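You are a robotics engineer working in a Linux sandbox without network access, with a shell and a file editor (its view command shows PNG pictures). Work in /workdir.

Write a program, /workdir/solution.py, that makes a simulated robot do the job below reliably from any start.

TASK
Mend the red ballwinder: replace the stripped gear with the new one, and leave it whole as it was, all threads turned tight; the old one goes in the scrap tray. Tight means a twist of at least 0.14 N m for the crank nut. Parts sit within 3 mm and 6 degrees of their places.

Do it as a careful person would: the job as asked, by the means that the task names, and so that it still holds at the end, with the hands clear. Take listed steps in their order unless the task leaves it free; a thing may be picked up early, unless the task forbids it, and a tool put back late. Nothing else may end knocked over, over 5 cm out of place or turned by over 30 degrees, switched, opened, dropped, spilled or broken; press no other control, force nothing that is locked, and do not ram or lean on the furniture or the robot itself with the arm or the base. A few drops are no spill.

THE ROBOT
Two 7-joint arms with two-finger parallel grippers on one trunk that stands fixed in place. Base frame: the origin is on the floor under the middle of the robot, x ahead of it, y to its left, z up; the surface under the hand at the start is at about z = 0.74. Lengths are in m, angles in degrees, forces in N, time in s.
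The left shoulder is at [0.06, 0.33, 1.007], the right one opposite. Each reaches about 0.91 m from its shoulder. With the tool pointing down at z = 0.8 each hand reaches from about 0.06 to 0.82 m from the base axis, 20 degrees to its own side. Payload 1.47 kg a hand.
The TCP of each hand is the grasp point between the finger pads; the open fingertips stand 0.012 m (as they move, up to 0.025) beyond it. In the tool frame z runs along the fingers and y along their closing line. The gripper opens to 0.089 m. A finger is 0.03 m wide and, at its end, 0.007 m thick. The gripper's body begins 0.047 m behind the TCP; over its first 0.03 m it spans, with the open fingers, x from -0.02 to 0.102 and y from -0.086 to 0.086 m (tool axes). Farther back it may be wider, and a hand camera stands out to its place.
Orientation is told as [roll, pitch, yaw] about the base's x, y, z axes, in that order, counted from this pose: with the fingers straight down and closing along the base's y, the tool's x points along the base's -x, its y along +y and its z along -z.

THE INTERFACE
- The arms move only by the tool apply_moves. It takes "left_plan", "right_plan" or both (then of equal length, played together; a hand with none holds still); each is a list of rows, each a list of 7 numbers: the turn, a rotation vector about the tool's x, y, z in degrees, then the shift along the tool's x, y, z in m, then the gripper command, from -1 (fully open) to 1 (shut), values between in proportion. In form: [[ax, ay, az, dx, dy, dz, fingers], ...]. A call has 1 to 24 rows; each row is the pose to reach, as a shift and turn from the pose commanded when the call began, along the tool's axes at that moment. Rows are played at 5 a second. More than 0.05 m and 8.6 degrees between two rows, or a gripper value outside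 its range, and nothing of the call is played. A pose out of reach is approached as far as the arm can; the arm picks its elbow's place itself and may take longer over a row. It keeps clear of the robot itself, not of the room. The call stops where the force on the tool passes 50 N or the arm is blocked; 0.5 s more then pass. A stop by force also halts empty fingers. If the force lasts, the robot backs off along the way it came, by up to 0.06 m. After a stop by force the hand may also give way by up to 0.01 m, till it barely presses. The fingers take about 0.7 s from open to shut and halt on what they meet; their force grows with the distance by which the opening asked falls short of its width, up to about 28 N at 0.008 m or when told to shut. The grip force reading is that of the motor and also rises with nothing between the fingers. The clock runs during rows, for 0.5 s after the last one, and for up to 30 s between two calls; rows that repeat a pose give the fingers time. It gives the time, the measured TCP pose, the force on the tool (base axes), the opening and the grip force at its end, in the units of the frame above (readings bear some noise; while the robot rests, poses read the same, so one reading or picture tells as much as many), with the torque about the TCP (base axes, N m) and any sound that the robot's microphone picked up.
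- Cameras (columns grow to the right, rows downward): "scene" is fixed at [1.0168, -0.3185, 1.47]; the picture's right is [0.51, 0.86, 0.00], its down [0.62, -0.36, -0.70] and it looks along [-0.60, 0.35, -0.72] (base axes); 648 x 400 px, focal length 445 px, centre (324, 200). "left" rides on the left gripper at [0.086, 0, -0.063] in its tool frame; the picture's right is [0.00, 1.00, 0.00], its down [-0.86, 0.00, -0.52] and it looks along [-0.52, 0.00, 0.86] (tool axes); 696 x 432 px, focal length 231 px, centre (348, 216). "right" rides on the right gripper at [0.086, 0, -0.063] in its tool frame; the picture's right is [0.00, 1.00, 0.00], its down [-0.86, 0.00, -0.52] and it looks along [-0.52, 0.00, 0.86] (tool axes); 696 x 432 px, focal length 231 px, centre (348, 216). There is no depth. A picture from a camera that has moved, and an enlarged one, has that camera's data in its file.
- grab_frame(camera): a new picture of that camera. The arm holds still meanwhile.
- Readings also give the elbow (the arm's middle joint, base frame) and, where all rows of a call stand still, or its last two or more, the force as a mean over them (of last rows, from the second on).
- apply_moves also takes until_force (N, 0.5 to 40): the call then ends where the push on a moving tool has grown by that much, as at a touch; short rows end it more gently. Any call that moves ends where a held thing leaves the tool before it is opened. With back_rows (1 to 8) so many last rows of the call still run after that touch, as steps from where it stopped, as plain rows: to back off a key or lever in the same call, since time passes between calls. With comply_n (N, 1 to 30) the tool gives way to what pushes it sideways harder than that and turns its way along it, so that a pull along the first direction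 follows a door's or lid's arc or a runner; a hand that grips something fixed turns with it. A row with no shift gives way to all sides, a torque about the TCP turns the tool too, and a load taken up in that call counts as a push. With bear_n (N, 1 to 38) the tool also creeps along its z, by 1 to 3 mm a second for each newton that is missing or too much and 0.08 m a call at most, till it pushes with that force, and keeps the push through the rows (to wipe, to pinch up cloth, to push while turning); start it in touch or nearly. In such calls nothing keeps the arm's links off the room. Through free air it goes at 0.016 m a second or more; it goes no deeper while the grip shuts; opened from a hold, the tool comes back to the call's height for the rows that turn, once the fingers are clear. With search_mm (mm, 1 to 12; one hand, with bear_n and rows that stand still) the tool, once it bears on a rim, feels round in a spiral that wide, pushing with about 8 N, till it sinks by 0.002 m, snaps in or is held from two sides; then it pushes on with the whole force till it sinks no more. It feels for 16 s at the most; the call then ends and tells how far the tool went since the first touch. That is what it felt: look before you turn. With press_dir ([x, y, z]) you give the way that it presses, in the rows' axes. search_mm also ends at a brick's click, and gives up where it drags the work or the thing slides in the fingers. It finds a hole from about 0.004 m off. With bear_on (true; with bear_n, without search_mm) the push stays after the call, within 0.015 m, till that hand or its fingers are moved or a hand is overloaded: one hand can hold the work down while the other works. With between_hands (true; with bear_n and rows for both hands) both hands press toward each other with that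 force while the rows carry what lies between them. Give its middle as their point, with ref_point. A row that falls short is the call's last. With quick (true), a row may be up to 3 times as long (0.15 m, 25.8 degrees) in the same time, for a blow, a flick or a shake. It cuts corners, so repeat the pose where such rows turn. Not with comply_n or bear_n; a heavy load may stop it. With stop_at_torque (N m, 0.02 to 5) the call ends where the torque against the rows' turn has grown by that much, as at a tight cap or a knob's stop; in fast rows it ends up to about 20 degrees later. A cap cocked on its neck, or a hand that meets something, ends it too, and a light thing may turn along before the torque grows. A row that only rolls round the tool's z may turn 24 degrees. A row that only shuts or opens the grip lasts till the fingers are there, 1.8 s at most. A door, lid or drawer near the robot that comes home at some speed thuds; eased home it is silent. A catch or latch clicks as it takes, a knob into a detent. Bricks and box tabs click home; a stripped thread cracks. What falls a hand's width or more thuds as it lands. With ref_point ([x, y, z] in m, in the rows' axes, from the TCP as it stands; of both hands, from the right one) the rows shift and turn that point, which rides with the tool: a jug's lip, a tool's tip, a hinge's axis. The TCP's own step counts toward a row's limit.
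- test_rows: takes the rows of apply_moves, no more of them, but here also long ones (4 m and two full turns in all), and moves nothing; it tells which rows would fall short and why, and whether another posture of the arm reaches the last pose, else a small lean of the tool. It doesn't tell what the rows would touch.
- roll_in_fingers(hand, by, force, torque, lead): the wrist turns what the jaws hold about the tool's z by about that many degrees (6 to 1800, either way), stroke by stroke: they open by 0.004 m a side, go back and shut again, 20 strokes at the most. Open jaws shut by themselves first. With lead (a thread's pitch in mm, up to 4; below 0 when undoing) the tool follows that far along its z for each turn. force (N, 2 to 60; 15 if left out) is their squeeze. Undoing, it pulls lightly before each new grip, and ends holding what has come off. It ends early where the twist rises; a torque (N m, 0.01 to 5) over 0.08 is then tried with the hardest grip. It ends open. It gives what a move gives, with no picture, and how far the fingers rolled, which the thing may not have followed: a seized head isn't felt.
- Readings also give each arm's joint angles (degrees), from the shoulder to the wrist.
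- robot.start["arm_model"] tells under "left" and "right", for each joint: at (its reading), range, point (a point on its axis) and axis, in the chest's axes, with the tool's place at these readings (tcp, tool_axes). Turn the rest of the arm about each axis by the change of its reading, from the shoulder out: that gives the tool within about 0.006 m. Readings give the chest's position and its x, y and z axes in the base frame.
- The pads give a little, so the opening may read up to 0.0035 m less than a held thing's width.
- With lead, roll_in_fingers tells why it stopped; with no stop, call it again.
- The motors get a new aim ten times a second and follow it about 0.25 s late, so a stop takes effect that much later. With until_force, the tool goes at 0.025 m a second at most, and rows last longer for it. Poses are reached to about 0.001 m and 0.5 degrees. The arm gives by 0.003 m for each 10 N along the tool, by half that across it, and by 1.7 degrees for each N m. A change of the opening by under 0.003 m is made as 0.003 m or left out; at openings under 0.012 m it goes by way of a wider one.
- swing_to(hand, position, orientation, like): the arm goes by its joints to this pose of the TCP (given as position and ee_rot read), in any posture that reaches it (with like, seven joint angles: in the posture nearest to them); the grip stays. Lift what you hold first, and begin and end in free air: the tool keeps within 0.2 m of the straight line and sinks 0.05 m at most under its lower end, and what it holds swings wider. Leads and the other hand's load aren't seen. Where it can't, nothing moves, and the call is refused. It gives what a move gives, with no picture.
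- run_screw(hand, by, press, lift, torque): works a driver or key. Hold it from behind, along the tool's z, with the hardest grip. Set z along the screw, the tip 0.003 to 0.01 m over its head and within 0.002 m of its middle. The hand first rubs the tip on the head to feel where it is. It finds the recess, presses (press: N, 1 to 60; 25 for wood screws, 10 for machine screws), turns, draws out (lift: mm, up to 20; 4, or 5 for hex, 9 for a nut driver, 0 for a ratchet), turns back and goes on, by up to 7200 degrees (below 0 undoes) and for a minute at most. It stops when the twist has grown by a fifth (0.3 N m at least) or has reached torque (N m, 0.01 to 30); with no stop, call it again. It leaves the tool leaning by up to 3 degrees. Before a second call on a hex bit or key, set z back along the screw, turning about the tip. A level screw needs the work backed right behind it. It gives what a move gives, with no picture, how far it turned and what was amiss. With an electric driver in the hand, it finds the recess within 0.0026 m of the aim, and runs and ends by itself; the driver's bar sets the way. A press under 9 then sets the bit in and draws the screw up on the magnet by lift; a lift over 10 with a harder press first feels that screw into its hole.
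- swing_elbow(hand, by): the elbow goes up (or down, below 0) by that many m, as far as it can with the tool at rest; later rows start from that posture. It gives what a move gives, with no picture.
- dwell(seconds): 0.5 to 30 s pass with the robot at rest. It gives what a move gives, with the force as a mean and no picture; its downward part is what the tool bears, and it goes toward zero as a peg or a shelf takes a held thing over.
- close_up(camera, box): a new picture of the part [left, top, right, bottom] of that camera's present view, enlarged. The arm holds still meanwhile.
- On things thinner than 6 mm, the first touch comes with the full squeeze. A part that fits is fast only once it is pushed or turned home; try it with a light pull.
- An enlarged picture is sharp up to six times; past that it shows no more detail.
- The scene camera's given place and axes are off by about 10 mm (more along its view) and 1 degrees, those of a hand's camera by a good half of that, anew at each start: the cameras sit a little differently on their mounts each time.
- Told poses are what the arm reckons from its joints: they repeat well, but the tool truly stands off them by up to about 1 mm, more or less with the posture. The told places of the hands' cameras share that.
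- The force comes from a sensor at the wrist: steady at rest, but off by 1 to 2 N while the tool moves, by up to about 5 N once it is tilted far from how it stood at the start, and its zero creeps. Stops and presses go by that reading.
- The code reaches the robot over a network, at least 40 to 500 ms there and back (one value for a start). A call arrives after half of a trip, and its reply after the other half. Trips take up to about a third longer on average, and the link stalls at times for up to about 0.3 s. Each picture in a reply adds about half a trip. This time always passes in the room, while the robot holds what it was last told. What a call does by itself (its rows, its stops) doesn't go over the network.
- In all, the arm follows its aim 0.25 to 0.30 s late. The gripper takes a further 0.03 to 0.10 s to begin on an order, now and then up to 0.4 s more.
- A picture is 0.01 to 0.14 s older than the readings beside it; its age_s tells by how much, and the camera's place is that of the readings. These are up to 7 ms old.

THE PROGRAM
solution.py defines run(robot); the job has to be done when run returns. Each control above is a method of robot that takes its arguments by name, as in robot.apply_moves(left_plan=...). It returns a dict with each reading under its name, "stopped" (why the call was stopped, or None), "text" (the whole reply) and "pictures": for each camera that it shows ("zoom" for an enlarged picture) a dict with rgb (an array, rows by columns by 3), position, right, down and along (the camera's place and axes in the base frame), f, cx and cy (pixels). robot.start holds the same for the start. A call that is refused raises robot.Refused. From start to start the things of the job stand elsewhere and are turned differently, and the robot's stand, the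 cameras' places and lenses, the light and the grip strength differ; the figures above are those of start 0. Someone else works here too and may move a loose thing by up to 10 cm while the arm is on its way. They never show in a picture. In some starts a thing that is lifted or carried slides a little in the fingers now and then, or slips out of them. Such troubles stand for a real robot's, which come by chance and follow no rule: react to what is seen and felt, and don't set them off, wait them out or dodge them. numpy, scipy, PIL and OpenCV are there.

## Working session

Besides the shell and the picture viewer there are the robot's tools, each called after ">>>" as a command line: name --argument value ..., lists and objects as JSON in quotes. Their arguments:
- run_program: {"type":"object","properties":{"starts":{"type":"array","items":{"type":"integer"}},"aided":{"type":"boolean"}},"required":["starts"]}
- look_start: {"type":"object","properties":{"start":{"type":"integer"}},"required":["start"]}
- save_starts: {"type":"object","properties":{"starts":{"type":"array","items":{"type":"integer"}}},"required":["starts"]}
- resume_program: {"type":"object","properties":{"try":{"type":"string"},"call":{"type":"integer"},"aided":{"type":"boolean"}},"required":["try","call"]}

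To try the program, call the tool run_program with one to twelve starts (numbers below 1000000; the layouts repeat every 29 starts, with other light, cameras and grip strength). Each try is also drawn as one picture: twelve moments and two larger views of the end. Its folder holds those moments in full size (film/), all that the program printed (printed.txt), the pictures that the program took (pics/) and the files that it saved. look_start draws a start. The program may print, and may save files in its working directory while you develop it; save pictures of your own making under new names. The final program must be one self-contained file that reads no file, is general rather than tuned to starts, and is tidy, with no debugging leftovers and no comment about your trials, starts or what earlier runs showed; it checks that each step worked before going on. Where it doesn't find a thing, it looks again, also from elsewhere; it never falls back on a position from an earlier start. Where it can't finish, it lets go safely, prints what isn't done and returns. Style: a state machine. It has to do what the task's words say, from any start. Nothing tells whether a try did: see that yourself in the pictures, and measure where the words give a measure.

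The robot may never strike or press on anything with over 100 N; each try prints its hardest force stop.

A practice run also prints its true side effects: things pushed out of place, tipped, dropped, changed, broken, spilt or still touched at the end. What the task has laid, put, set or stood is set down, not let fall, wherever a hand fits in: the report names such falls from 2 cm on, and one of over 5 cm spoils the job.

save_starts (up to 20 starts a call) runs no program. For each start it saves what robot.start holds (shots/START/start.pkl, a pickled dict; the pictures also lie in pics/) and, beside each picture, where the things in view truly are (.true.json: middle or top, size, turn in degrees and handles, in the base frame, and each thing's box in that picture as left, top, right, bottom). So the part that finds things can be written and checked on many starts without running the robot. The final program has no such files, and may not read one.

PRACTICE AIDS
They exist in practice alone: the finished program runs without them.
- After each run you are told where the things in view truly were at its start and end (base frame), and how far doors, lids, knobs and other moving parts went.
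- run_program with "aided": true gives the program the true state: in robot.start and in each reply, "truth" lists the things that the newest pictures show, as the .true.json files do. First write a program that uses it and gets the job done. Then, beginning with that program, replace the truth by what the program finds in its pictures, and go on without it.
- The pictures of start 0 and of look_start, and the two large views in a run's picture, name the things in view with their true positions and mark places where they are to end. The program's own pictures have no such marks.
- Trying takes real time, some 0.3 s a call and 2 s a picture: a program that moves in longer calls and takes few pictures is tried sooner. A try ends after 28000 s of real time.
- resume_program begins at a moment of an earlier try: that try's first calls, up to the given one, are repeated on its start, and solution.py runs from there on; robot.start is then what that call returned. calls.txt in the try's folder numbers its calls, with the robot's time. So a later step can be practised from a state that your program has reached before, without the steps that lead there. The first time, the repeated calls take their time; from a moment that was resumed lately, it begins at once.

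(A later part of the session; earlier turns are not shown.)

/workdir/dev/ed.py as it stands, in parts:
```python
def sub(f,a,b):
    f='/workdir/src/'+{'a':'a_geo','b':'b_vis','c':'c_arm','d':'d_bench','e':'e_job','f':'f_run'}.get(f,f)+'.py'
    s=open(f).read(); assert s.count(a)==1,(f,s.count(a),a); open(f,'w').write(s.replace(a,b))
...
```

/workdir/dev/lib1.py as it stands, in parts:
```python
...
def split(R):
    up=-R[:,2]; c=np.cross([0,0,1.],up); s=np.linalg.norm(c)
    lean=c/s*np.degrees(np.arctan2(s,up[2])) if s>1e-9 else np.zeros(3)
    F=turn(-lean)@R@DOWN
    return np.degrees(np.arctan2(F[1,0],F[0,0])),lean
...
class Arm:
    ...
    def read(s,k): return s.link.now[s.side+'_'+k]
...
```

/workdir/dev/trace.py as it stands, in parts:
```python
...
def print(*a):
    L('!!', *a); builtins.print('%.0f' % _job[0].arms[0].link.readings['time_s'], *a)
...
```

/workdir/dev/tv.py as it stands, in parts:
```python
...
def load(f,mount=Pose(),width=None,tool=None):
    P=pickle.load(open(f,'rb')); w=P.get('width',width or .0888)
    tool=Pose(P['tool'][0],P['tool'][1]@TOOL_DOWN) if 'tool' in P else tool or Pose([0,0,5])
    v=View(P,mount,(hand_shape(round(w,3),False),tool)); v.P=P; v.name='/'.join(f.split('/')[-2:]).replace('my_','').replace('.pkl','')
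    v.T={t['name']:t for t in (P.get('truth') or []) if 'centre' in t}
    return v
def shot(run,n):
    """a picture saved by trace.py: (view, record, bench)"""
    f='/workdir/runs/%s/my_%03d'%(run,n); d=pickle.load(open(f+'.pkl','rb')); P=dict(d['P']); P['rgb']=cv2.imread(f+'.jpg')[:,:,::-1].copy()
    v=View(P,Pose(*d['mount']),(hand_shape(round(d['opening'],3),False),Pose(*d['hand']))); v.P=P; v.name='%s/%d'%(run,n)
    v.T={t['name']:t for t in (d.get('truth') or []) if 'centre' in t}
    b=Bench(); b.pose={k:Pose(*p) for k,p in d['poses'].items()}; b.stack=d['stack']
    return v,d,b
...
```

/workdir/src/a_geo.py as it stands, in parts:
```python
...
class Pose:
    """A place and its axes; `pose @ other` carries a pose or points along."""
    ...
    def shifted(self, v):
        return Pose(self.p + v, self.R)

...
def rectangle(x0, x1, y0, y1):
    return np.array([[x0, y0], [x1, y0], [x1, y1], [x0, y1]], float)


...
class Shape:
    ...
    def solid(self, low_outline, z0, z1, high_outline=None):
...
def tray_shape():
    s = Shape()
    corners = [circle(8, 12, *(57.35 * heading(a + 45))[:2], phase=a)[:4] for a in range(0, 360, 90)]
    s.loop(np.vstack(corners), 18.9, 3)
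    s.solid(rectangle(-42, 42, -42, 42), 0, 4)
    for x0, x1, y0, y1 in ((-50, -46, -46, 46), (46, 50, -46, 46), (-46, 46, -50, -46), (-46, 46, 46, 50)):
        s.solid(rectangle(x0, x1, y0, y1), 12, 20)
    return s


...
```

```bash
cd /workdir && cat src/e_job.py
```

```text
# ---------------------------------------------------------------- hands and eyes at the bench

SURVEY_PLACES = ((0.50, 0.17), (0.55, 0.40), (0.40, 0.05), (0.62, 0.20))
SURVEY_HEIGHT = 1.02
SWING_HEIGHT = 0.96
SIDE_ROOM = 0.012
HOVER = 0.05


class Worker:
    """Moves the hands about the bench and finds things on it. One hand works at a time."""

    def __init__(self, robot):
        link = Link(robot)
        self.arms = [Arm(link, "left"), Arm(link, "right")]
        self.bench = Bench()
        self.arms_out = list(self.arms)
        self.part = None    # the name of the part in hand, or next to be taken
        self.held = None    # its pose in the hand's frame while it is held

    # -- moving

    def nearest_arms(self, point):
        return sorted(self.arms, key=lambda arm: np.linalg.norm(point - arm.shoulder))

    def withdraw(self, arm):
        """Takes a hand up and out of the way."""
        if arm.pose.p[2] < SWING_HEIGHT - 0.01:
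            self.travel(arm, self.overhead(arm, arm.pose))
        place = arm.shoulder + [0.32, 0.03 * arm.sign, 0.07]
        arm.swing(place, arm.outward(place) + 50 * arm.sign)
        self.arms_out.remove(arm)

    @staticmethod
    def overhead(arm, hand):
        """A level pose high over this one, drawn in as far as the reach asks."""
        yaw = arm.outward(hand.p) + np.clip(arm.wrist_angle(hand), 20, 340)
        return arm.drawn_in(Pose([*hand.p[:2], max(SWING_HEIGHT, hand.p[2])], turn(z=yaw)), 0.025)

    def go(self, arm, goal):
        """Makes this the working hand and takes it to goal."""
        for other in [a for a in self.arms_out if a is not arm]:
            self.withdraw(other)
        self.arm = arm
        if arm not in self.arms_out:
            self.arms_out.append(arm)
            above = self.overhead(arm, goal)
            arm.swing(above.p, above.yaw)
        self.travel(arm, goal)

    def outline(self, opening, held=None):
        """Points all over the gripper and the part in it, in the hand's frame."""
        body = hand_shape(round(opening, 3), True).surface
        return np.vstack([body, held @ KINDS[self.part].shape.surface]) if held else body

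    def travel(self, arm, goal):
        """Goes over everything on the bench: high with an empty hand, low with a part."""
        ground = Relief(self.bench.things(), 0.01)
        body = self.outline(arm.opening, self.held)
        start, way = arm.aim, (goal.p - arm.aim.p) * [1, 1, 0]
        floors = (0.0,) if np.linalg.norm(way) < 0.05 else (0.03,) if self.held else (0.125, 0.085, 0.035)
        for floor in floors:
            routes = [self.route(arm, start, goal, aside * heading(bearing(way) + 90), body, ground, TABLE + floor)
                      for aside in (0, 0.06, -0.06, 0.12, -0.12, 0.18, -0.18)]
            routes = [route for route in routes if route]
            if routes:
                return arm.move(*min(routes, key=self.route_cost), step=0.025 if self.held else 0.035)
        raise Setback(f"no clear way for the {arm.side} hand")

    @staticmethod
    def route_cost(route):
        steps = np.diff([pose.p for pose in route], axis=0)
        return np.linalg.norm(steps * [1, 1, 2], axis=1).sum()

    @staticmethod
    def route(arm, start, goal, aside, body, ground, floor):
        line = [start, *arm.between(start, goal, 0.022 if not aside.any() else 0.012)]
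        bulge = np.sin(np.linspace(0, np.pi, len(line)))
        line = [pose.shifted(aside * k) for pose, k in zip(line, bulge)]
        lowest = []
        for pose in line:
            points = pose @ body
            lowest.append(pose.p[2] + max(0.004 - ground.headroom(points), floor - points[:, 2].min()))
        lowest = np.maximum(lowest, min(start.p[2], goal.p[2]))
        padded = np.pad(lowest, 1, "edge")
        lowest = np.max([padded[:-2], lowest, padded[2:]], axis=0)
        heights = np.minimum(np.maximum.accumulate(lowest), np.maximum.accumulate(lowest[::-1])[::-1])
        path = [Pose([*pose.p[:2], z], pose.R) for pose, z in zip(line, heights)]
        if all(arm.spare_reach(pose) > 0 for pose in path[1:-1] + path[:1] * (len(path) > 2) + path[-1:]):
            return [path[0], *path, path[-1], goal] if len(path) > 2 else [*path, goal]
        return None

    # -- seeing

    def in_the_way(self, without):
        things = self.bench.things(without)
        return things + [(KINDS[self.part].shape, self.arm.pose @ self.held)] if self.held else things

    def recognise(self, view, name, near):
        """Fits a thing in a close-up, round the pose `near`; gives (match, pose)."""
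        kind, group = KINDS[name], self.bench.group(name)
        others = self.in_the_way(self.bench.members(name))
        floor, doubt = (TABLE, 0.004) if self.arm.calibrated else (near.p[2], 0.02)
        match, pose = view.fit(group, near, kind.spread, others)
        if match < SURE_MATCH:
            guesses = [near]
            for height, turns in kind.rests:
                centre = np.array([*near.p[:2], floor + height])
                guesses += view.search(group, centre, 0.012 + doubt, turns, kind.radius / 35, 2)
            match, pose = view.best_fit(group, guesses, kind.spread, others)
        if kind.lookalikes:
            twins = [pose @ Pose(R=turn(z=yaw)) for yaw in (0, *kind.lookalikes)]
            match, pose = view.best_fit(group, twins, kind.spread, others, 1.5)
        lowest = (pose @ kind.shape.surface)[:, 2].min() - floor
        return match * (-doubt < lowest < (doubt if name == "winder" else 0.06)), pose

    def see(self, name):
        """Measures a thing from where the hand is; False if it isn't where it was."""
        name = "winder" if name in self.bench.stack else name
        kind, pose = KINDS[name], self.bench.pose[name]
        view = self.arm.view(pose @ kind.middle, kind.radius + 0.008)
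        match, pose = self.recognise(view, name, pose)
        if match < GOOD_MATCH:
            return False
        self.bench.note(name, pose)
        return self.see_stack(view) if name == "winder" else True

    def see_stack(self, view):
        """Measures the winder's fixed parts, then each loose one that shows."""
        bench = self.bench
        _, pose = view.fit([(KINDS["winder"].shape, Pose())], bench.pose["winder"],
                           (0.1, 0.1, 0.03, 0.01, 0.01, 0.1), self.in_the_way(["winder"]), 0.5)
        bench.pose["winder"] = pose
        for name in bench.stack[::-1][:2]:
            last, seat = bench.pose[name], bench.seat(name)
            guesses = [last, seat, last.shifted(0.002 * UP), last.shifted(-0.002 * UP)]
            if name == "crank":
                guesses += [seat @ Pose(R=turn(z=yaw)) @ Pose((0, 0.001, 0.0012), turn(x=6)) for yaw in (-4, 0, 4)]
            spread = KINDS[name].spread if name == bench.stack[-1] or name == "crank" else (0.1,) * 5 + (1,)
            match, pose = view.best_fit(bench.group(name), guesses, spread, self.in_the_way([name]), 1.5)
            if match > GOOD_MATCH - 0.1:
                bench.pose[name] = pose
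            elif name == bench.stack[-1] and not self.held:
                return False
        return True

    def see_held(self):
        """Measures how the part lies in the fingers."""
        arm, kind = self.arm, KINDS[self.part]
        self.check_grip()
        hand = arm.pose
        view = arm.view(hand @ self.held @ kind.middle, kind.radius + 0.004)
        pivot = Pose(self.held @ kind.tips + 0.005 * UP)
        guesses = [hand @ pivot @ Pose.step([x, 0, z, 0, pitch, 0]) @ pivot.inverse @ self.held
                   for x in (0, -3, 3) for z in (0, -3, -6) for pitch in (0, -7, 7, -14, 14)]
        match, pose = view.best_fit(self.bench.group(self.part), guesses, kind.spread)
        if match < GOOD_MATCH:
            raise Setback(f"can't make out the {self.part} in the hand")
        self.held = hand.inverse @ pose

    def check_grip(self):
        if self.arm.opening < KINDS[self.part].width - 0.008:
            raise Setback(f"the {self.part} slipped out of the fingers")

    def lookout(self, name, near):
        """A pose close to `near` from which the camera sees a thing past the part in hand."""
        arm, kind, bench = self.arm, KINDS[name], self.bench
        marks = bench.pose[name] @ kind.shape.points
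        weights = np.exp(-np.linalg.norm(marks - near @ self.held.p, axis=1) / 0.025)
        ground, body = Relief(bench.things(), 0.005), self.outline(arm.opening, self.held)
        best, best_score = near, -np.inf
        for way, distance in itertools.product(range(0, 360, 45), (0.015, 0.03, 0.045, 0.06)):
            hand = near.shifted(distance * heading(near.yaw + way))
            if arm.spare_reach(hand) > 0.003 and ground.headroom(hand @ body) > 0.003:
                camera = arm.camera(hand)
                x, y, z = (camera.inverse @ marks).T
                seen = (np.abs([x, y]).T * arm.focal < z[:, None] * PICTURE * 0.45).all(1)
                for shape, pose in [(hand_shape(round(arm.opening, 3), False), hand), *bench.things(),
                                    (KINDS[self.part].shape, hand @ self.held)]:
                    seen[seen] = ~shape.hides(pose.inverse @ marks[seen], pose.inverse @ camera.p)
                score = weights[seen].sum() / weights.sum() - 2 * distance
                if score > best_score:
                    best, best_score = hand, score
        return best

    def tray_or_board(self, view, near):
        match, board = self.recognise(view, "board", near)
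        return "board" if match + 0.15 * shows_peg(view, board) > self.recognise(view, "tray", near)[0] else "tray"

    def spot(self, name, around, half, view):
        """Searches the whole picture for a thing, and checks the likeliest places in close-ups."""
        kind, group = KINDS[name], self.bench.group(name)
        guesses = []
        for height, turns in kind.rests:
            guesses += view.search(group, np.array([*around[:2], TABLE + height]), half, turns, kind.radius / 22, 6)
        fits = sorted((view.fit(group, guess, kind.spread, slack=4) for guess in guesses), key=lambda f: -f[0])
        tried = []
        for match, pose in fits:
            if len(tried) == 3 or match < 0.35:
                break
            if has_its_colour(view, name, pose) and all(np.linalg.norm(pose.p - p) > 0.02 for p in tried):
                tried.append(pose.p)
                close_up = self.arm.view(pose @ kind.middle, kind.radius + 0.015)
                match, pose = self.recognise(close_up, name, pose)
                mistaken = name in ("tray", "board") and self.tray_or_board(close_up, pose) != name
                if match > GOOD_MATCH and has_its_colour(close_up, name, pose) and not mistaken:
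                    self.bench.note(name, pose)
                    return True
        return False

    def find(self, name, near=None, arms=None):
        """Looks for a thing round `near`, then over the whole table from several places."""
        arms = [self.arm] if self.held else arms or self.arms
        lookouts = []
        if near is not None:
            near = np.array([*near[:2], TABLE])
            arm = min(arms, key=lambda a: np.linalg.norm(near - a.shoulder) - 0.1 * (a in self.arms_out))
            angle = np.clip(arm.wrist_angle(arm.pose), 40, 320)
            lookouts += [(arm, arm.viewpoint(near, 0.22, a), near, 0.17)
                         for a in (angle, angle + (130 if angle < 180 else -130))]
        for place, arm in itertools.product(SURVEY_PLACES, arms):
            hand = self.survey_pose(arm, place)
            lookouts.append((arm, hand, hand.p + [0.1, 0, 0], 0.3))
        for arm, hand, around, half in lookouts:
            self.go(arm, hand)
            if self.spot(name, around, half, arm.view()):
                return
        raise Setback(f"can't find the {name}")

    @staticmethod
    def survey_pose(arm, place):
        place = np.array([place[0], place[1] * arm.sign, SURVEY_HEIGHT])
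        return Pose(place, turn(z=arm.outward(place) + 180 - 160 * arm.sign))

    def calibrate_camera(self, arm):
        """Finds how the camera truly sits on its hand, from four views of the winder."""
        bench, group, sightings = self.bench, self.bench.group("winder"), []
        middle = bench.pose["winder"] @ KINDS["winder"].middle
        aside = heading(arm.outward(middle) + 90)
        for angle, shift, distance in ((40, 0.04, 0.15), (130, -0.03, 0.125), (220, 0.03, 0.14), (310, -0.04, 0.125)):
            self.go(arm, arm.viewpoint(middle + shift * aside, distance, angle * arm.sign))
            view = arm.view(middle, 0.075)
            match, pose = self.recognise(view, "winder", bench.pose["winder"])
            if match < GOOD_MATCH:
                raise Setback("the winder isn't where it was")
            _, pose = view.fit(group, pose, LOOSE, slack=1)
            sightings.append((view, *view.edges(group, pose)[:2]))
        mount, winder, error = solve_mount(sightings, pose)
        if error > 0.8 * MM:
            raise Setback("the views of the winder don't agree")
        arm.mount, arm.calibrated = mount, True
        bench.note("winder", winder)
```

```bash
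cd /workdir && cat src/f_run.py
```

```text
# ---------------------------------------------------------------- the job

PITCH = 1.25
TIGHT = 0.22
ON_THE_AXIS = 1.2 * MM
MOST_SETBACKS = 14
MOST_STEPS = 120


class State(enum.Enum):
    SURVEY = enum.auto()
    SEARCH = enum.auto()
    CHOOSE = enum.auto()
    UNSCREW = enum.auto()
    PICK = enum.auto()
    PUT_DOWN = enum.auto()
    FIT = enum.auto()
    TIGHTEN = enum.auto()
    INSPECT = enum.auto()
    RECOVER = enum.auto()
    GIVE_UP = enum.auto()
    DONE = enum.auto()


class Job(Worker):
    """The state machine: each state is the method of its name and returns the next state."""

    def __init__(self, robot):
        super().__init__(robot)
        self.nut_is_tight = False
        self.setbacks = 0
        self.lost = {"new gear": None, "tray": None}    # things to look for, and where they were last

    def work(self):
        state = State.SURVEY
        for step in itertools.count():
            if state is State.DONE:
                return
            if step == MOST_STEPS:
                state = State.GIVE_UP
            try:
                state = getattr(self, state.name.lower())()
            except Setback as setback:
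                print(f"{state.name}: {setback}")
                state = State.DONE if state is State.GIVE_UP else State.RECOVER

    # -- planning

    def destination(self):
        """Where the part goes next: the tray, the spindle or the table."""
        below = [name for name in self.bench.stack if name != self.part]
        if self.part == "old gear":
            return "tray"
        if below + [self.part] == FINISHED_STACK[:len(below) + 1] and all(map(self.bench.is_seated, below)):
            return "winder"
        return "table"

    def placements(self, destination):
        """Poses that the part may be put in, each with a cost."""
        bench, kind = self.bench, KINDS[self.part]
        if destination == "winder":
            return [(bench.seat(self.part) @ Pose(R=turn(z=yaw)), 0) for yaw in kind.seat_yaws]
        if destination == "tray":
            spots = [bench.pose["tray"] @ [x, y, TRAY_FLOOR] for x in (0, -0.01, 0.01) for y in (0, -0.01, 0.01)]
        else:
            near = bench.pose["winder"].p * [1, 0.5, 1] - [0.13, 0, 0]
            spots = [spot for spot in bench.free_spots(self.part, near)
                     if all(arm.spare_reach(Pose(spot + 0.08 * UP)) > 0.02 for arm in self.arms)][:30]
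        yaw = (bench.pose.get(self.part) or self.arm.pose @ self.held).yaw
        return [(Pose(spot, turn(z=yaw + extra)) @ kind.rest, rank / 10 + abs(extra) / 200)
                for rank, spot in enumerate(spots) for extra in range(-180, 180, 30)]

    def best_placement(self, arm, held, placements, ground):
        """The cheapest hand pose that puts the part, held like this, in one of its places."""
        body, options = self.outline(KINDS[self.part].width + SIDE_ROOM), []
        for pose, cost in placements:
            hand = pose @ held.inverse
            options.append((cost + arm.strain(hand), hand))
        for cost, hand in sorted(options, key=lambda option: option[0]):
            if cost < np.inf and ground.headroom(hand @ body) > 0:
                return cost, hand
        return np.inf, None

    def plan_grip(self, arms):
        """The arm and the grip that serve both to take the part and to put it where it goes."""
        bench, kind = self.bench, KINDS[self.part]
        ground = Relief(bench.things(without=[self.part]), 0.002)
        body, options = self.outline(kind.width + SIDE_ROOM), []
        for arm, (held, poorness) in itertools.product(arms, kind.grips()):
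            hand = bench.pose[self.part] @ held.inverse
            roll = abs(arm.wrist_angle(hand) - arm.wrist_angle(arm.pose)) if arm in self.arms_out else 200
            options.append((poorness + arm.strain(hand) + roll / 300, arm, held, hand))
        options.sort(key=lambda option: option[0])
        for destination in (self.destination(), "table"):
            placements, best = self.placements(destination), (np.inf, None, None)
            for cost, arm, held, hand in options:
                if cost < best[0] and ground.headroom(hand @ body) > 0:
                    total = cost + self.best_placement(arm, held, placements, ground)[0]
                    best = min(best, (total, arm, held), key=lambda option: option[0])
                    if destination == "table" and best[1]:
                        break
            if best[1]:
                return best[1:]
        raise Setback(f"no way to grip the {self.part}")

    def plan_placement(self, destination):
        ground = Relief(self.bench.things(), 0.002)
        return self.best_placement(self.arm, self.held, self.placements(destination), ground)[1]

    # -- shared steps

    def look_at(self, name):
        """Measures a thing from where the hand is, and reports it lost if it isn't there."""
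        if not self.see(name):
            name = "winder" if name in self.bench.stack else name
            self.lost[name] = self.bench.pose[name].p
            raise Setback(f"the {name} isn't where it was")

    def straddle(self):
        """Brings open fingers down on both sides of the part; gives the planned grip."""
        bench, kind = self.bench, KINDS[self.part]
        arm, held = self.plan_grip(self.arms)
        for _ in range(4):
            planned = bench.pose[self.part] @ held.inverse
            self.go(arm, arm.drawn_in(planned @ Pose(HOVER * UP), 0.004))
            arm.set_opening(kind.width + SIDE_ROOM)
            self.look_at(self.part)
            arm, held = self.plan_grip(self.arms)
            hand = bench.pose[self.part] @ held.inverse
            shift, angle = hand.gap(planned)
            if arm is self.arm and shift < 0.012 and angle < 20:
                break
        else:
            raise Setback(f"the {self.part} is somewhere else at each look")
        arm.move(hand @ Pose(0.03 * UP))
        if arm.feel(hand, 5, 0.003) and arm.pose.gap(hand)[0] > 0.002:
            raise Setback(f"the fingers met something on the way to the {self.part}")
        arm.settle(hand)
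        return held

    def take(self, held):
        """Books the part as being in the hand."""
        self.held = held
        del self.bench.pose[self.part]
        if self.part in self.bench.stack:
            self.bench.stack.remove(self.part)

    def release(self, on_spindle=False):
        """Opens the fingers and books the part as lying where they left it."""
        pose = self.arm.pose @ self.held
        self.arm.set_opening(KINDS[self.part].width + SIDE_ROOM)
        self.book(pose, on_spindle)

    def book(self, pose, on_spindle):
        self.bench.pose[self.part], self.held = pose, None
        if on_spindle:
            self.bench.stack.append(self.part)

    def back_off(self):
        arm = self.arm
        arm.move(arm.aim @ Pose(0.025 * UP), arm.drawn_in(arm.aim @ Pose(HOVER * UP), 0.004), step=0.0125)

    def lift_off_spindle(self):
        """Draws the held part straight up until it is clear of the spindle."""
        arm, winder = self.arm, self.bench.pose["winder"]
        part = arm.pose @ self.held
        if np.linalg.norm((part.p - winder.p)[:2]) > 0.02 or part.p[2] > TABLE + SPINDLE_TOP + 0.005:
            return
        upright = Pose([*(part.p[:2] if self.part == "guard" else winder.p[:2]), part.p[2] + 0.004], turn(z=part.yaw))
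        clear = Pose([*upright.p[:2], TABLE + SPINDLE_TOP + 0.008], upright.R)
        for goal in (upright, clear) if self.part == "crank" else (part.shifted((clear.p - part.p) * UP),):
            touched = arm.feel(goal @ self.held.inverse, 10, 0.004)
            self.check_grip()
            if touched:
                raise Setback(f"the {self.part} binds on the spindle")

    def lower(self, hand, near):
        """Lowers the held part, slowly for the last stretch; gives how far above `hand` it stopped."""
        arm = self.arm
        if not arm.feel(hand.shifted(near * UP), 4, 0.003):
            arm.feel(hand.shifted(-0.003 * UP), 3, 0.001)
        self.check_grip()
        return arm.pose.p[2] - hand.p[2]

    def centre_on_nut(self):
        """Levels the open hand round the nut, on the spindle's axis."""
        self.look_at("winder")
        kind, winder = KINDS["nut"], self.bench.pose["winder"]
        height = self.bench.pose["nut"].p[2] + kind.tips[2] + fingertip(kind.width)
        hand = Pose([*winder.p[:2], height], turn(z=self.arm.pose.yaw))
        if self.arm.pose.gap(hand)[0] > 0.005:
            raise Setback("the winder has moved under the hand")
        self.arm.settle(hand)

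    def roll_nut(self, by, torque):
        """Turns the nut with the wrist and books how far it should have gone; gives the reason for a stop."""
        before = self.arm.pose.p[2]
        stopped = self.arm.roll(by=by, force=22, lead=float(np.copysign(PITCH, by)), torque=torque)
        self.bench.pose["nut"] = self.bench.pose["nut"].shifted((self.arm.pose.p[2] - before) * UP)
        return stopped

    def nut_height(self):
        return self.bench.off_seat("nut").p[2]

    # -- states

    def survey(self):
        """Calibrates each camera on the winder and looks over its side of the table."""
        bench = self.bench
        for arm in [arm for arm in self.arms if not arm.calibrated]:
            self.find("winder", bench.pose["winder"].p if bench.pose["winder"].p.any() else None, [arm])
            self.calibrate_camera(arm)
            self.go(arm, self.survey_pose(arm, SURVEY_PLACES[0]))
            view = arm.view()
            bench.note_bare_table(view)
            for name in ("new gear", "board", "tray"):
                if name not in bench.pose and self.spot(name, arm.pose.p + [0.15, 0.12 * arm.sign, 0], 0.25, view):
                    self.lost.pop(name, None)
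        return State.SEARCH

    def search(self):
        """Finds the things whose place isn't known."""
        for name, near in list(self.lost.items()):
            self.find(name, near)
            del self.lost[name]
        return State.CHOOSE

    def choose(self):
        """Decides on the next step from what is in the hand and on the spindle."""
        bench, stack = self.bench, self.bench.stack
        if self.held:
            return State.FIT if self.destination() == "winder" else State.PUT_DOWN
        if stack != FINISHED_STACK[:len(stack)] or not all(map(bench.is_seated, stack)):
            self.part, self.nut_is_tight = stack[-1], False
            return State.UNSCREW if self.part == "nut" else State.PICK
        if not bench.is_scrapped():
            self.part = "old gear"
            return State.PICK
        if stack != FINISHED_STACK:
            self.part = FINISHED_STACK[len(stack)]
            return State.PICK
        if not self.nut_is_tight:
            self.part = "nut"
            self.straddle()
            return State.TIGHTEN
        return State.INSPECT

    def unscrew(self):
        held = self.straddle()
        for by in (-40, -800, -800, -800, -500, -500):
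            self.centre_on_nut()
            if "come off" in self.roll_nut(by, 0.5):
                self.take(held)
                self.see_held()
                self.lift_off_spindle()
                return State.CHOOSE
        raise Setback("the nut doesn't come off")

    def pick(self):
        held = self.straddle()
        arm, kind = self.arm, KINDS[self.part]
        arm.set_opening(0)
        if not -0.004 < arm.opening - kind.width < 0.002:
            arm.set_opening(kind.width + SIDE_ROOM)
            raise Setback(f"the fingers didn't close on the {self.part}")
        was_on_spindle = self.part in self.bench.stack
        self.take(held)
        if was_on_spindle:
            self.see_held()
            self.lift_off_spindle()
        else:
            arm.move(arm.aim.shifted(0.025 * UP), step=0.008)
        self.see_held()
        return State.CHOOSE

    def put_down(self, destination=None):
        """Sets the held part down in the tray or on a free spot of the table."""
        destination = destination or self.destination()
        hand = self.plan_placement(destination)
        if hand and destination == "tray":
            self.go(self.arm, self.lookout("tray", hand.shifted(0.045 * UP)))
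            self.look_at("tray")
            hand = self.plan_placement("tray")
        if not hand:
            destination, hand = "table", self.plan_placement("table")
        if not hand:
            raise Setback(f"no room to put down the {self.part}")
        place = hand @ self.held
        self.go(self.arm, hand.shifted(0.02 * UP))
        self.see_held()
        hand = place @ self.held.inverse
        self.arm.move(hand.shifted(0.015 * UP))
        if self.lower(hand, 0.005) > 0.005:
            self.bench.bare[Relief.cells(place @ KINDS[self.part].shape.surface).T[::-1].tolist()] = False
            raise Setback(f"something is in the way of the {self.part}")
        self.release()
        self.back_off()
        self.look_at(self.part)
        return State.CHOOSE

    def fit(self):
        """Lowers the held part onto the spindle."""
        arm, kind = self.arm, KINDS[self.part]
        clear = (SPINDLE_TOP + 0.007 - kind.seat) * UP
        hand = self.plan_placement("winder")
        if hand:
            self.go(arm, self.lookout("winder", hand.shifted(clear)))
            self.look_at("winder")
            if self.destination() != "winder":
                return State.CHOOSE
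            planned, hand = hand, self.plan_placement("winder")
            if hand and planned.gap(hand)[0] > 0.02:
                return State.FIT
        if hand:
            self.go(arm, hand.shifted(clear))
            self.see_held()
            hand = self.plan_placement("winder")
        off_axis = self.part == "nut" and (self.held.tilt > 3 or np.hypot(*self.held.p[:2]) > ON_THE_AXIS)
        if not hand or off_axis:
            return self.put_down("table")
        arm.move(hand.shifted(clear))
        entry = hand.shifted((kind.entry + 0.002 - kind.seat) * UP)
        if self.part == "nut":
            hand = hand.shifted(THREAD_LENGTH * UP)
        if arm.feel(entry, 4, 0.003):
            raise Setback(f"the {self.part} met something over the spindle")
        arm.settle(entry)
        if self.lower(hand, 0.003) > 0.002:
            raise Setback(f"the {self.part} doesn't go down on the spindle")
        if self.part == "nut":
            self.book(arm.pose @ self.held, True)
            self.roll_nut(360, TIGHT)
            return State.TIGHTEN
        self.release(True)
        self.back_off()
        self.look_at("winder")
        return State.CHOOSE

    def tighten(self):
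        """Runs the nut down its thread until the twist rises with the nut on its seat."""
        for _ in range(8):
            self.centre_on_nut()
            by = np.clip(self.nut_height() / MM / PITCH * 360 + 100, 140, 860)
            if "twist" in self.roll_nut(float(by), TIGHT):
                self.look_at("winder")
                self.nut_is_tight = self.nut_height() < 0.0012
                self.back_off()
                return State.CHOOSE
        raise Setback("the nut doesn't get tight")

    def inspect(self):
        """Looks at the finished winder and at the tray, then takes the hands away."""
        for name in ("winder", "tray"):
            middle = self.bench.pose[name] @ KINDS[name].middle
            arm = self.arm if self.arm.spare_reach(Pose(middle + 0.1 * UP)) > 0 else self.nearest_arms(middle)[0]
            self.go(arm, arm.viewpoint(middle, 0.13, np.clip(arm.wrist_angle(arm.pose), 40, 320)))
            self.look_at(name)
        self.look_at("old gear")
        if self.left_to_do():
            return State.CHOOSE
        self.withdraw(self.arm)
        print("Done: the new gear is in, the nut is tight and the old gear is in the tray.")
        return State.DONE

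    def recover(self):
        """Gets the hand clear and takes stock after a setback."""
        self.setbacks += 1
        if self.setbacks > MOST_SETBACKS:
            return State.GIVE_UP
        arm = self.arm
        if self.held and arm.opening < KINDS[self.part].width - 0.008:
            self.lost[self.part] = (arm.pose @ self.held).p
            self.held = None
        if self.held:
            self.lift_off_spindle()
        else:
            arm.set_opening(max(arm.opening, KINDS[self.part or "nut"].width + SIDE_ROOM))
        if arm.pose.p[2] < TABLE + 0.11:
            arm.move(arm.aim.shifted(0.02 * UP), step=0.008)
        return State.SURVEY

    def give_up(self):
        print("Not done:", "; ".join(self.left_to_do()) or "the last check")
        if self.held:
            self.put_down("table")
        for arm in list(self.arms_out):
            self.withdraw(arm)
        return State.DONE

    def left_to_do(self):
        bench = self.bench
        missing = [f"the {name} isn't fitted" for name in FINISHED_STACK
                   if name not in bench.stack or not bench.is_seated(name)]
        return missing + ["the nut isn't tight"] * (not self.nut_is_tight) + [
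            "the old gear isn't in the tray"] * (not bench.is_scrapped())


def run(robot):
    Job(robot).work()
```

```bash
cd /workdir && for f in dev/trace.py dev/inject.py dev/e9.py dev/tv.py dev/ed.py dev/lg.sh dev/resume.py dev/mkstate.py dev/t19.py m.py; do echo "=== $f"; cat $f; done; ls runs | tail -40; nproc; free -g
```

```text
=== dev/trace.py


# ================= development trace (not part of the final program)
import pickle, time, traceback, builtins
_log = open('my_log.txt', 'w'); _n = [0]; _job = [None]
def _fmt(p):
    if p is None: return 'None'
    y, l = yaw_and_lean(p.R)
    return '[%.1f %.1f %.1f] yaw %.1f lean (%.1f %.1f)' % (*(p.p * 1000), y, l[0], l[1])
def L(*a):
    t = _job[0].arms[0].link.readings['time_s'] if _job[0] else 0
    _log.write('%7.1f ' % t + ' '.join(_fmt(x) if isinstance(x, Pose) else ('%.3f' % x if isinstance(x, (float, np.floating)) else str(x)) for x in a) + '\n'); _log.flush()
def _wrap(cls, name, before=None, after=None):
    f = cls.__dict__[name]
    def g(self, *a, **k):
        if before: before(self, *a, **k)
        r = f(self, *a, **k)
        if after: after(self, r, *a, **k)
        return r
    setattr(cls, name, g)
def _save(self, v, *a):
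    _n[0] += 1; v.tag = '%03d' % _n[0]; j = _job[0]
    P = dict(v.picture); rgb = P.pop('rgb'); cv2.imwrite('my_%s.jpg' % v.tag, rgb[:, :, ::-1], [cv2.IMWRITE_JPEG_QUALITY, 97])
    T = lambda p: None if p is None else (p.p, p.R)
    pickle.dump(dict(P=P, mount=T(self.mount), hand=T(self.pose), opening=self.opening, side=self.side, part=j.part, held=T(j.held), calibrated=self.calibrated,
                     poses={k: T(p) for k, p in j.bench.pose.items()}, stack=list(j.bench.stack), truth=_truth[0]), open('my_%s.pkl' % v.tag, 'wb'))
    L('   pic', v.tag, self.side, self.pose)
    for t in _truth[0] or []:
        if 'centre' in t and t.get('yaw') is not None and TRUTH_LOG: L('        true', t['name'], t['centre'], t.get('yaw'), t.get('tilt'))
TRUTH_LOG = False
_truth = [None]
_wrap(View, '__init__', after=lambda s, r, picture, *a: setattr(s, 'picture', picture))
_wrap(Arm, 'view', after=_save)
def _call(self, r, control, **k):
    if 'truth' in r: _truth[0] = r['truth']
    if control in ('grab_frame', 'close_up'): return
    side = k.get('hand') or ('left' if 'left_plan' in k else 'right'); arm = _job[0].arms[side == 'right']
    extra = [x for x in r['text'].split('\n') if not x.startswith(('left', 'right', 'chest', 'time_s', 'truth'))]
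    L('      ', control[:5], side[0], len(k.get(side + '_plan', [])), {a: b for a, b in k.items() if 'plan' not in a and a not in ('hand', 'like', 'position', 'orientation')} or '', arm.pose, 'w %.1f' % (arm.opening * 1000),
      'F', arm.reading('wrist_force'), 'Tz', arm.reading('wrist_torque')[2], 'q', [int(q) for q in arm.reading('joint angles')], ' | '.join(extra)[:170])
_wrap(Link, 'call', after=_call)
_wrap(Worker, 'recognise', after=lambda s, r, v, name, *a: L('   recognise', name, r[0], r[1]))
_wrap(Worker, 'see_held', after=lambda s, r: L('   held', s.part, s.held))
def _stack(s, r, v):
    L('   stack', r, s.bench.pose['winder'])
    for n in s.bench.stack[::-1][:2]: L('        ', n, s.bench.off_seat(n), s.bench.is_seated(n))
_wrap(Worker, 'see_stack', after=_stack)
_wrap(Worker, 'calibrate_camera', after=lambda s, r, arm: L('   mount', arm.side, (arm.mount.p * 1000).round(2), turn_vector(arm.mount.R).round(2), s.bench.pose['winder']))
_sm = solve_mount
def solve_mount(*a):
    r = _sm(*a); L('   mount error mm', r[2] * 1000); return r
_bf = View.best_fit
def _best(self, group, guesses, *a, **k):
    r = _bf(self, group, guesses, *a, **k)
    nm = [n for n, kd in KINDS.items() if kd.shape is group[0][0]][-1]
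    L('     fit', getattr(self, 'tag', ''), nm, len(guesses), r[0]); return r
View.best_fit = _best
_wrap(Job, 'plan_grip', after=lambda s, r, *a: L('   grip', r[0].side, r[1], '->', s.destination()))
for _s in State:
    if _s.name.lower() in Job.__dict__:
        _wrap(Job, _s.name.lower(), before=lambda s, *a, _s=_s: L('==', _s.name, s.part, s.bench.stack, 'real %.0f cpu %.0f' % (time.time() - _t0, time.process_time() - _c0)))
def print(*a):
    L('!!', *a); builtins.print('%.0f' % _job[0].arms[0].link.readings['time_s'], *a)
_t0, _c0 = time.time(), time.process_time()
def run(robot):
    _job[0] = Job(robot)
    try:
        _job[0].work()
    except Exception:
        L(traceback.format_exc()); builtins.print(traceback.format_exc()[-900:])
    L('end real %.0f cpu %.0f' % (time.time() - _t0, time.process_time() - _c0))
=== dev/inject.py


# ================= injected drops (development only)
_drop = dict(left=None)
_play = Arm.play
def _play_drop(self, poses, **options):
    j = _job[0]
    if j.held is not None and _drop['left'] is not None and self.fingers > 0.9 and 'bear_n' not in options:
        last = self.aim
        for i, p in enumerate(poses):
            _drop['left'] -= np.linalg.norm(p.p - last.p); last = p
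            if _drop['left'] <= 0 and i < 22:
                _drop['left'] = None; part = poses[:i + 2]
                f = 1 - 2 * (self.opening + 0.014) / FULL_OPENING
                moves = [self.aim.inverse @ q for q in part]
                rows = [[*(TOOL_DOWN @ turn_vector(m.R)).tolist(), *(TOOL_DOWN @ m.p).tolist(), 1.0 if k < max(0, i - 1) else f] for k, m in enumerate(moves)]
                self.link.call("apply_moves", **{f"{self.side}_plan": rows}); self.aim = part[-1]
                L('!! INJECTED DROP', j.part, self.pose @ j.held)
                _play(self, [self.aim])
                return 'the held thing left the tool' if self.opening < 0.003 else _play(self, poses[i + 2:], **options)
    return _play(self, poses, **options)
Arm.play = _play_drop
=== dev/e9.py

TRUE = {'nut': 'crank nut', 'crank': 'ballwinder crank', 'guard': 'gear guard', 'old gear': 'stripped gear', 'new gear': 'new gear'}
def run(robot):
    j = _job[0] = Job(robot); b = j.bench
    rng = np.random.default_rng(int(abs(robot.start['pictures']['scene']['position'][0]) * 1e6) + int(robot.start['pictures']['scene']['rgb'].sum() % 1000))
    for _ in range(3):
        try: j.survey(); j.search(); break
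        except Setback as e: print(e)
    for name in ('nut', 'crank', 'guard', 'old gear', 'new gear'):
        j.part = name
        try:
            lift = SPINDLE_TOP + 0.008 - KINDS[name].seat
            _drop['left'] = rng.uniform(lift - 0.012, lift + 0.1) if name != 'new gear' else None
            j.unscrew() if name == 'nut' else j.pick()
            if name == 'new gear':
                _drop['left'] = np.linalg.norm(j.arm.pose.p - b.pose['winder'].p) + rng.uniform(-0.12, 0.05); j.fit()
            else: j.put_down()
            print('no drop', name); continue
        except Setback as e: print(name, str(e)[:60])
        except Exception: builtins.print(traceback.format_exc()[-600:])
        if j.held is None: continue
        arm = j.arm; near = (arm.pose @ j.held @ KINDS[name].middle) * [1, 1, 0] + TABLE * UP; L('DROPPED', name, arm.pose @ j.held); j.held = None
        try:
            arm.set_opening(0.06); arm.move(arm.aim.shifted(0.02 * UP))
            a0 = np.clip(arm.wrist_angle(arm.pose), 40, 320)
            for a in (a0, a0 + (130 if a0 < 180 else -130)):
                j.go(arm, arm.viewpoint(near, 0.22, a))
                arm.view(); L('DATA', name, 'wide', _n[0], *near); t = [t for t in _truth[0] if t['name'] == TRUE[name]]
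                arm.view(near + 0.02 * UP, 0.12); L('DATA', name, 'mid', _n[0], *near)
                if t: arm.view(np.array(t[0]['centre']), KINDS[name].radius + 0.015); L('DATA', name, 'close', _n[0], *near)
        except Setback as e: print(name, e)
=== dev/tv.py
import sys,pickle,glob,time,json
sys.path.insert(0,'/workdir'); from mont import mont
exec(compile(''.join(open(f).read() for f in sorted(glob.glob('/workdir/src/*.py'))),'src','exec'))
np.set_printoptions(precision=4,suppress=True,linewidth=170)
def fmt(p):
    y,l=yaw_and_lean(p.R); return '[%.1f %.1f %.1f] yaw %.1f lean (%.1f %.1f)'%(*(p.p*1000),y,l[0],l[1])
def load(f,mount=Pose(),width=None,tool=None):
    P=pickle.load(open(f,'rb')); w=P.get('width',width or .0888)
    tool=Pose(P['tool'][0],P['tool'][1]@TOOL_DOWN) if 'tool' in P else tool or Pose([0,0,5])
    v=View(P,mount,(hand_shape(round(w,3),False),tool)); v.P=P; v.name='/'.join(f.split('/')[-2:]).replace('my_','').replace('.pkl','')
    v.T={t['name']:t for t in (P.get('truth') or []) if 'centre' in t}
    return v
def shot(run,n):
    """a picture saved by trace.py: (view, record, bench)"""
    f='/workdir/runs/%s/my_%03d'%(run,n); d=pickle.load(open(f+'.pkl','rb')); P=dict(d['P']); P['rgb']=cv2.imread(f+'.jpg')[:,:,::-1].copy()
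    v=View(P,Pose(*d['mount']),(hand_shape(round(d['opening'],3),False),Pose(*d['hand']))); v.P=P; v.name='%s/%d'%(run,n)
    v.T={t['name']:t for t in (d.get('truth') or []) if 'centre' in t}
    b=Bench(); b.pose={k:Pose(*p) for k,p in d['poses'].items()}; b.stack=d['stack']
    return v,d,b
def draw(v,group,pose,others=(),sc=1,im=None,txt=''):
    if im is None: im=cv2.resize(v.P['rgb'][:,:,::-1].copy(),None,fx=sc,fy=sc,interpolation=cv2.INTER_CUBIC)
    X,u,n=v.edges(group,pose,others)
    if len(X):
        off,w=v.nearest_edges(u,n,3)
        for q,o,ww in zip(u,off,w):
            cv2.circle(im,tuple(((q*sc-.5)*16).astype(int).tolist()),14,(0,255,0) if ww>.3 and abs(o)<1 else (255,0,255) if ww>.3 else (255,128,0),-1,cv2.LINE_AA,4)
    cv2.putText(im,v.name+' '+txt,(3,14),0,.5,(0,255,0),1)
    return im
=== dev/ed.py
def sub(f,a,b):
    f='/workdir/src/'+{'a':'a_geo','b':'b_vis','c':'c_arm','d':'d_bench','e':'e_job','f':'f_run'}.get(f,f)+'.py'
    s=open(f).read(); assert s.count(a)==1,(f,s.count(a),a); open(f,'w').write(s.replace(a,b))
def between(f,a,b,new):
    """replaces from the start of a up to (not including) b"""
    f='/workdir/src/'+{'a':'a_geo','b':'b_vis','c':'c_arm','d':'d_bench','e':'e_job','f':'f_run'}.get(f,f)+'.py'
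    s=open(f).read(); assert s.count(a)==1,(f,s.count(a),a); i=s.index(a); j=s.index(b,i+1) if b else len(s); open(f,'w').write(s[:i]+new+s[j:])
=== dev/lg.sh
#!/bin/bash
# lg.sh RUN FROM TO: a short form of the trace
awk -v a=$2 -v b=$3 '$1>=a && $1<=b' /workdir/runs/$1/my_log.txt | grep -v '== SURVEY\|== CHOOSE' | sed 's/ q \[[^]]*\]//; s/ Tz [-0-9.]*//; s/stopped in row/STOP/; s/ (.* hand): the force on the tool changed by.*//; s/ real .*//; s/   */ /g; s/until_force/uf/' | cut -c1-${4:-200}
=== dev/resume.py


def resumed(robot, state):
    """a Job at a moment of an earlier try; state is a record saved by trace.py"""
    class R:
        Refused = robot.Refused
        def __getattr__(self, k): return getattr(robot, k)
    r = R(); st = dict(robot.start); pics = {}
    for side in ('left', 'right'):
        rep = robot.grab_frame(camera=side); pics[side] = rep['pictures'][side]
    st.update(rep); st['pictures'] = pics; r.start = st
    j = Job(r); _job[0] = j
    b = j.bench; b.pose = {k: Pose(*p) for k, p in state['poses'].items()}; b.stack = list(state['stack']); b.bare[:] = True
    j.lost = {}; j.part = state['part']; j.held = Pose(*state['held']) if state['held'] else None
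    for a in j.arms:
        a.calibrated = True; a.mount = Pose(*state['mounts'][a.side])
        a.fingers = 1.0 if a.reading('grasp_force') > 5 else 1 - 2 * a.opening / FULL_OPENING
    j.arm = j.arms[state['side'] == 'right']; j.arms_out = [j.arm]
    return j
=== dev/mkstate.py
import sys,pickle,glob,numpy as np
run,n=sys.argv[1],int(sys.argv[2])
d=pickle.load(open('/workdir/runs/%s/my_%03d.pkl'%(run,n),'rb')); mounts={}
for f in sorted(glob.glob('/workdir/runs/%s/my_*.pkl'%run)):
    e=pickle.load(open(f,'rb'))
    if e['calibrated']: mounts[e['side']]=e['mount']
T=lambda p: None if p is None else (np.round(p[0],6).tolist(),np.round(p[1],9).tolist())
print('STATE =',dict(poses={k:T(p) for k,p in d['poses'].items()},stack=d['stack'],part=d['part'],held=T(d['held']),side=d['side'],mounts={k:T(m) for k,m in mounts.items()}))
=== dev/t19.py
exec(open('/workdir/dev/tv.py').read())
views=[]
for run in sorted(glob.glob('/workdir/runs/012_start*')):
    run=run.split('/')[-1]; cnt=0
    for f in sorted(glob.glob('/workdir/runs/%s/my_*.pkl'%run)):
        n=int(f[-7:-4]); d=pickle.load(open(f,'rb'))
        T={t['name']:t for t in (d.get('truth') or []) if 'centre' in t}
        if 'scrap tray' in T and d['P']['f']>300 and d['calibrated'] and cnt<4:
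            v,d,b=shot(run,n)
            t=v.T['scrap tray']; p=Pose([*t['centre'][:2],TABLE],turn(z=t['yaw']))
            u=v.project(p@np.array([0,0,.015]))
            if np.linalg.norm(u-np.array(v.image.shape[1::-1])/2)<90:
                views.append((v,p,d)); cnt+=1
print(len(views))
def shape(h,r,z):
    s=Shape()
    corners=[circle(r,12,*((h-r)*np.sqrt(2)*heading(a+45))[:2],phase=a)[:4] for a in range(0,360,90)]
    s.loop(np.vstack(corners),z,3); return s
pickle.dump([(v.name,p.p,p.R) for v,p,d in views],open('/tmp/trayviews.pkl','wb'))
res=[]
for h in ():
    row=[]
    for z in (16,17,18,19,20,21):
        s=shape(h,9,z); row.append(np.mean([v.fit([(s,Pose())],p,(.3,.3,.01,.01,.01,.5),slack=.5)[0] for v,p,d in views]))
    print(h,np.round(row,2))
print()
for h in (48.2,48.4,48.6,48.8,49.0,49.2):
  for r in (8,9,10,11):
    row=[]
    for z in (18.4,18.7,19,19.3,19.6):
        s=shape(h,r,z); row.append(np.mean([v.fit([(s,Pose())],p,(.3,.3,.01,.01,.01,.5),slack=.5)[0] for v,p,d in views]))
    print(h,r,np.round(row,2))
v,p,d=views[3]
=== m.py
import sys,cv2
from mont import mont
cols=int(sys.argv[1]); sc=float(sys.argv[2])
ims=[]
for f in sys.argv[3:]:
    i=cv2.imread(f)
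    if i is None: continue
    i=cv2.resize(i,None,fx=sc,fy=sc,interpolation=cv2.INTER_AREA if sc<1 else cv2.INTER_CUBIC)
    cv2.putText(i,'/'.join(f.split('/')[-2:])[-34:],(3,14),0,0.5,(0,255,0),1); ims.append(i)
cv2.imwrite('/tmp/m.png',mont(ims,cols))
006_start0
007_start0
008_start0
009_start0
010_start1
010_start10
010_start16
010_start25
010_start28
010_start3
010_start6
010_start8
011_start0
011_start8
012_start0
012_start1
012_start10
012_start12
012_start16
012_start20
012_start25
012_start27
012_start28
012_start3
012_start6
012_start8
013_start3
014_start3
015_start11
015_start13
015_start14
015_start15
015_start17
015_start18
015_start2
015_start4
015_start5
015_start6
015_start7
015_start9
2
               total        used        free      shared  buff/cache   available
Mem:               3           0           3           0           0           3
Swap:              0           0           0
```

```bash
cd /workdir && python3 - <<'E'
exec(open('dev/ed.py').read())
sub('a',"s.solid(rectangle(x0, x1, y0, y1), 12, 20)","s.solid(rectangle(x0, x1, y0, y1), 12, 18.5)")
E
cat > dev/t20.py <<'E'
exec(open('/workdir/dev/tv.py').read())
out=[]
for name,p,R in pickle.load(open('/tmp/trayviews.pkl','rb')):
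    run,n=name.split('/'); v,d,b=shot(run,int(n)); P=Pose(p,R)
    m,q=v.fit([(KINDS['tray'].shape,Pose())],P.shifted([.002,-.001,0]),ON_TABLE)
    mb,_=v.fit([(KINDS['board'].shape,Pose())],P,ON_TABLE)
    out.append((round(m,2),round(mb,2),round(q.gap(P)[0]*1000,1)))
print(out)
E
python3 dev/t20.py; grep -h "DROPPED\|DATA" runs/015_start2/my_log.txt | head -30; for r in runs/015_*; do echo $r $(grep -c DROPPED $r/my_log.txt); done
```

```text
[(np.float64(0.66), np.float64(0.25), np.float64(2.2)), (np.float64(0.65), np.float64(0.38), np.float64(1.6)), (np.float64(0.77), np.float64(0.15), np.float64(2.2)), (np.float64(0.88), np.float64(0.37), np.float64(1.5)), (np.float64(0.82), np.float64(0.49), np.float64(1.6)), (np.float64(0.62), np.float64(0.38), np.float64(2.9)), (np.float64(0.62), np.float64(0.4), np.float64(2.9)), (np.float64(0.82), np.float64(0.35), np.float64(1.2)), (np.float64(0.6), np.float64(0.42), np.float64(2.3)), (np.float64(0.78), np.float64(0.4), np.float64(1.7)), (np.float64(0.83), np.float64(0.2), np.float64(1.3)), (np.float64(0.83), np.float64(0.22), np.float64(1.2)), (np.float64(0.83), np.float64(0.18), np.float64(1.0)), (np.float64(0.83), np.float64(0.22), np.float64(1.1)), (np.float64(0.84), np.float64(0.38), np.float64(0.9)), (np.float64(0.58), np.float64(0.36), np.float64(2.0)), (np.float64(0.62), np.float64(0.13), np.float64(0.9)), (np.float64(0.79), np.float64(0.37), np.float64(1.2)), (np.float64(0.84), np.float64(0.32), np.float64(1.3)), (np.float64(0.84), np.float64(0.32), np.float64(1.2)), (np.float64(0.64), np.float64(0.25), np.float64(1.7)), (np.float64(0.81), np.float64(0.53), np.float64(2.0)), (np.float64(0.81), np.float64(0.53), np.float64(2.1)), (np.float64(0.8), np.float64(0.55), np.float64(2.1)), (np.float64(0.81), np.float64(0.54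), np.float64(2.1)), (np.float64(0.8), np.float64(0.39), np.float64(1.5)), (np.float64(0.81), np.float64(0.39), np.float64(1.6)), (np.float64(0.74), np.float64(0.33), np.float64(0.6)), (np.float64(0.5), np.float64(0.22), np.float64(0.2)), (np.float64(0.66), np.float64(0.26), np.float64(1.7)), (np.float64(0.56), np.float64(0.27), np.float64(0.6)), (np.float64(0.69), np.float64(0.39), np.float64(2.0))]
  467.4 DROPPED nut [525.6 -64.6 784.7] yaw 86.2 lean (-0.4 -0.1)
  473.4 DATA nut wide 47 0.526 -0.065 0.740
  473.4 DATA nut mid 48 0.526 -0.065 0.740
  473.4 DATA nut close 49 0.526 -0.065 0.740
  479.7 DATA nut wide 50 0.526 -0.065 0.740
  479.7 DATA nut mid 51 0.526 -0.065 0.740
  479.7 DATA nut close 52 0.526 -0.065 0.740
  503.3 DROPPED crank [506.7 -57.8 800.7] yaw 66.1 lean (3.2 7.7)
  509.2 DATA crank wide 56 0.524 -0.065 0.740
  509.2 DATA crank mid 57 0.524 -0.065 0.740
  509.2 DATA crank close 58 0.524 -0.065 0.740
  515.6 DATA crank wide 59 0.524 -0.065 0.740
  515.6 DATA crank mid 60 0.524 -0.065 0.740
  515.6 DATA crank close 61 0.524 -0.065 0.740
  552.0 DROPPED guard [524.1 -65.6 799.6] yaw 65.7 lean (-0.1 -0.4)
  557.9 DATA guard wide 65 0.528 -0.056 0.740
  557.9 DATA guard mid 66 0.528 -0.056 0.740
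  557.9 DATA guard close 67 0.528 -0.056 0.740
  564.3 DATA guard wide 68 0.528 -0.056 0.740
  564.3 DATA guard mid 69 0.528 -0.056 0.740
  564.3 DATA guard close 70 0.528 -0.056 0.740
runs/015_start11 4
runs/015_start13 4
runs/015_start14 2
runs/015_start15 3
runs/015_start17 4
runs/015_start18 4
runs/015_start2 3
runs/015_start4 3
runs/015_start5 4
runs/015_start6 3
runs/015_start7 3
runs/015_start9 3
```

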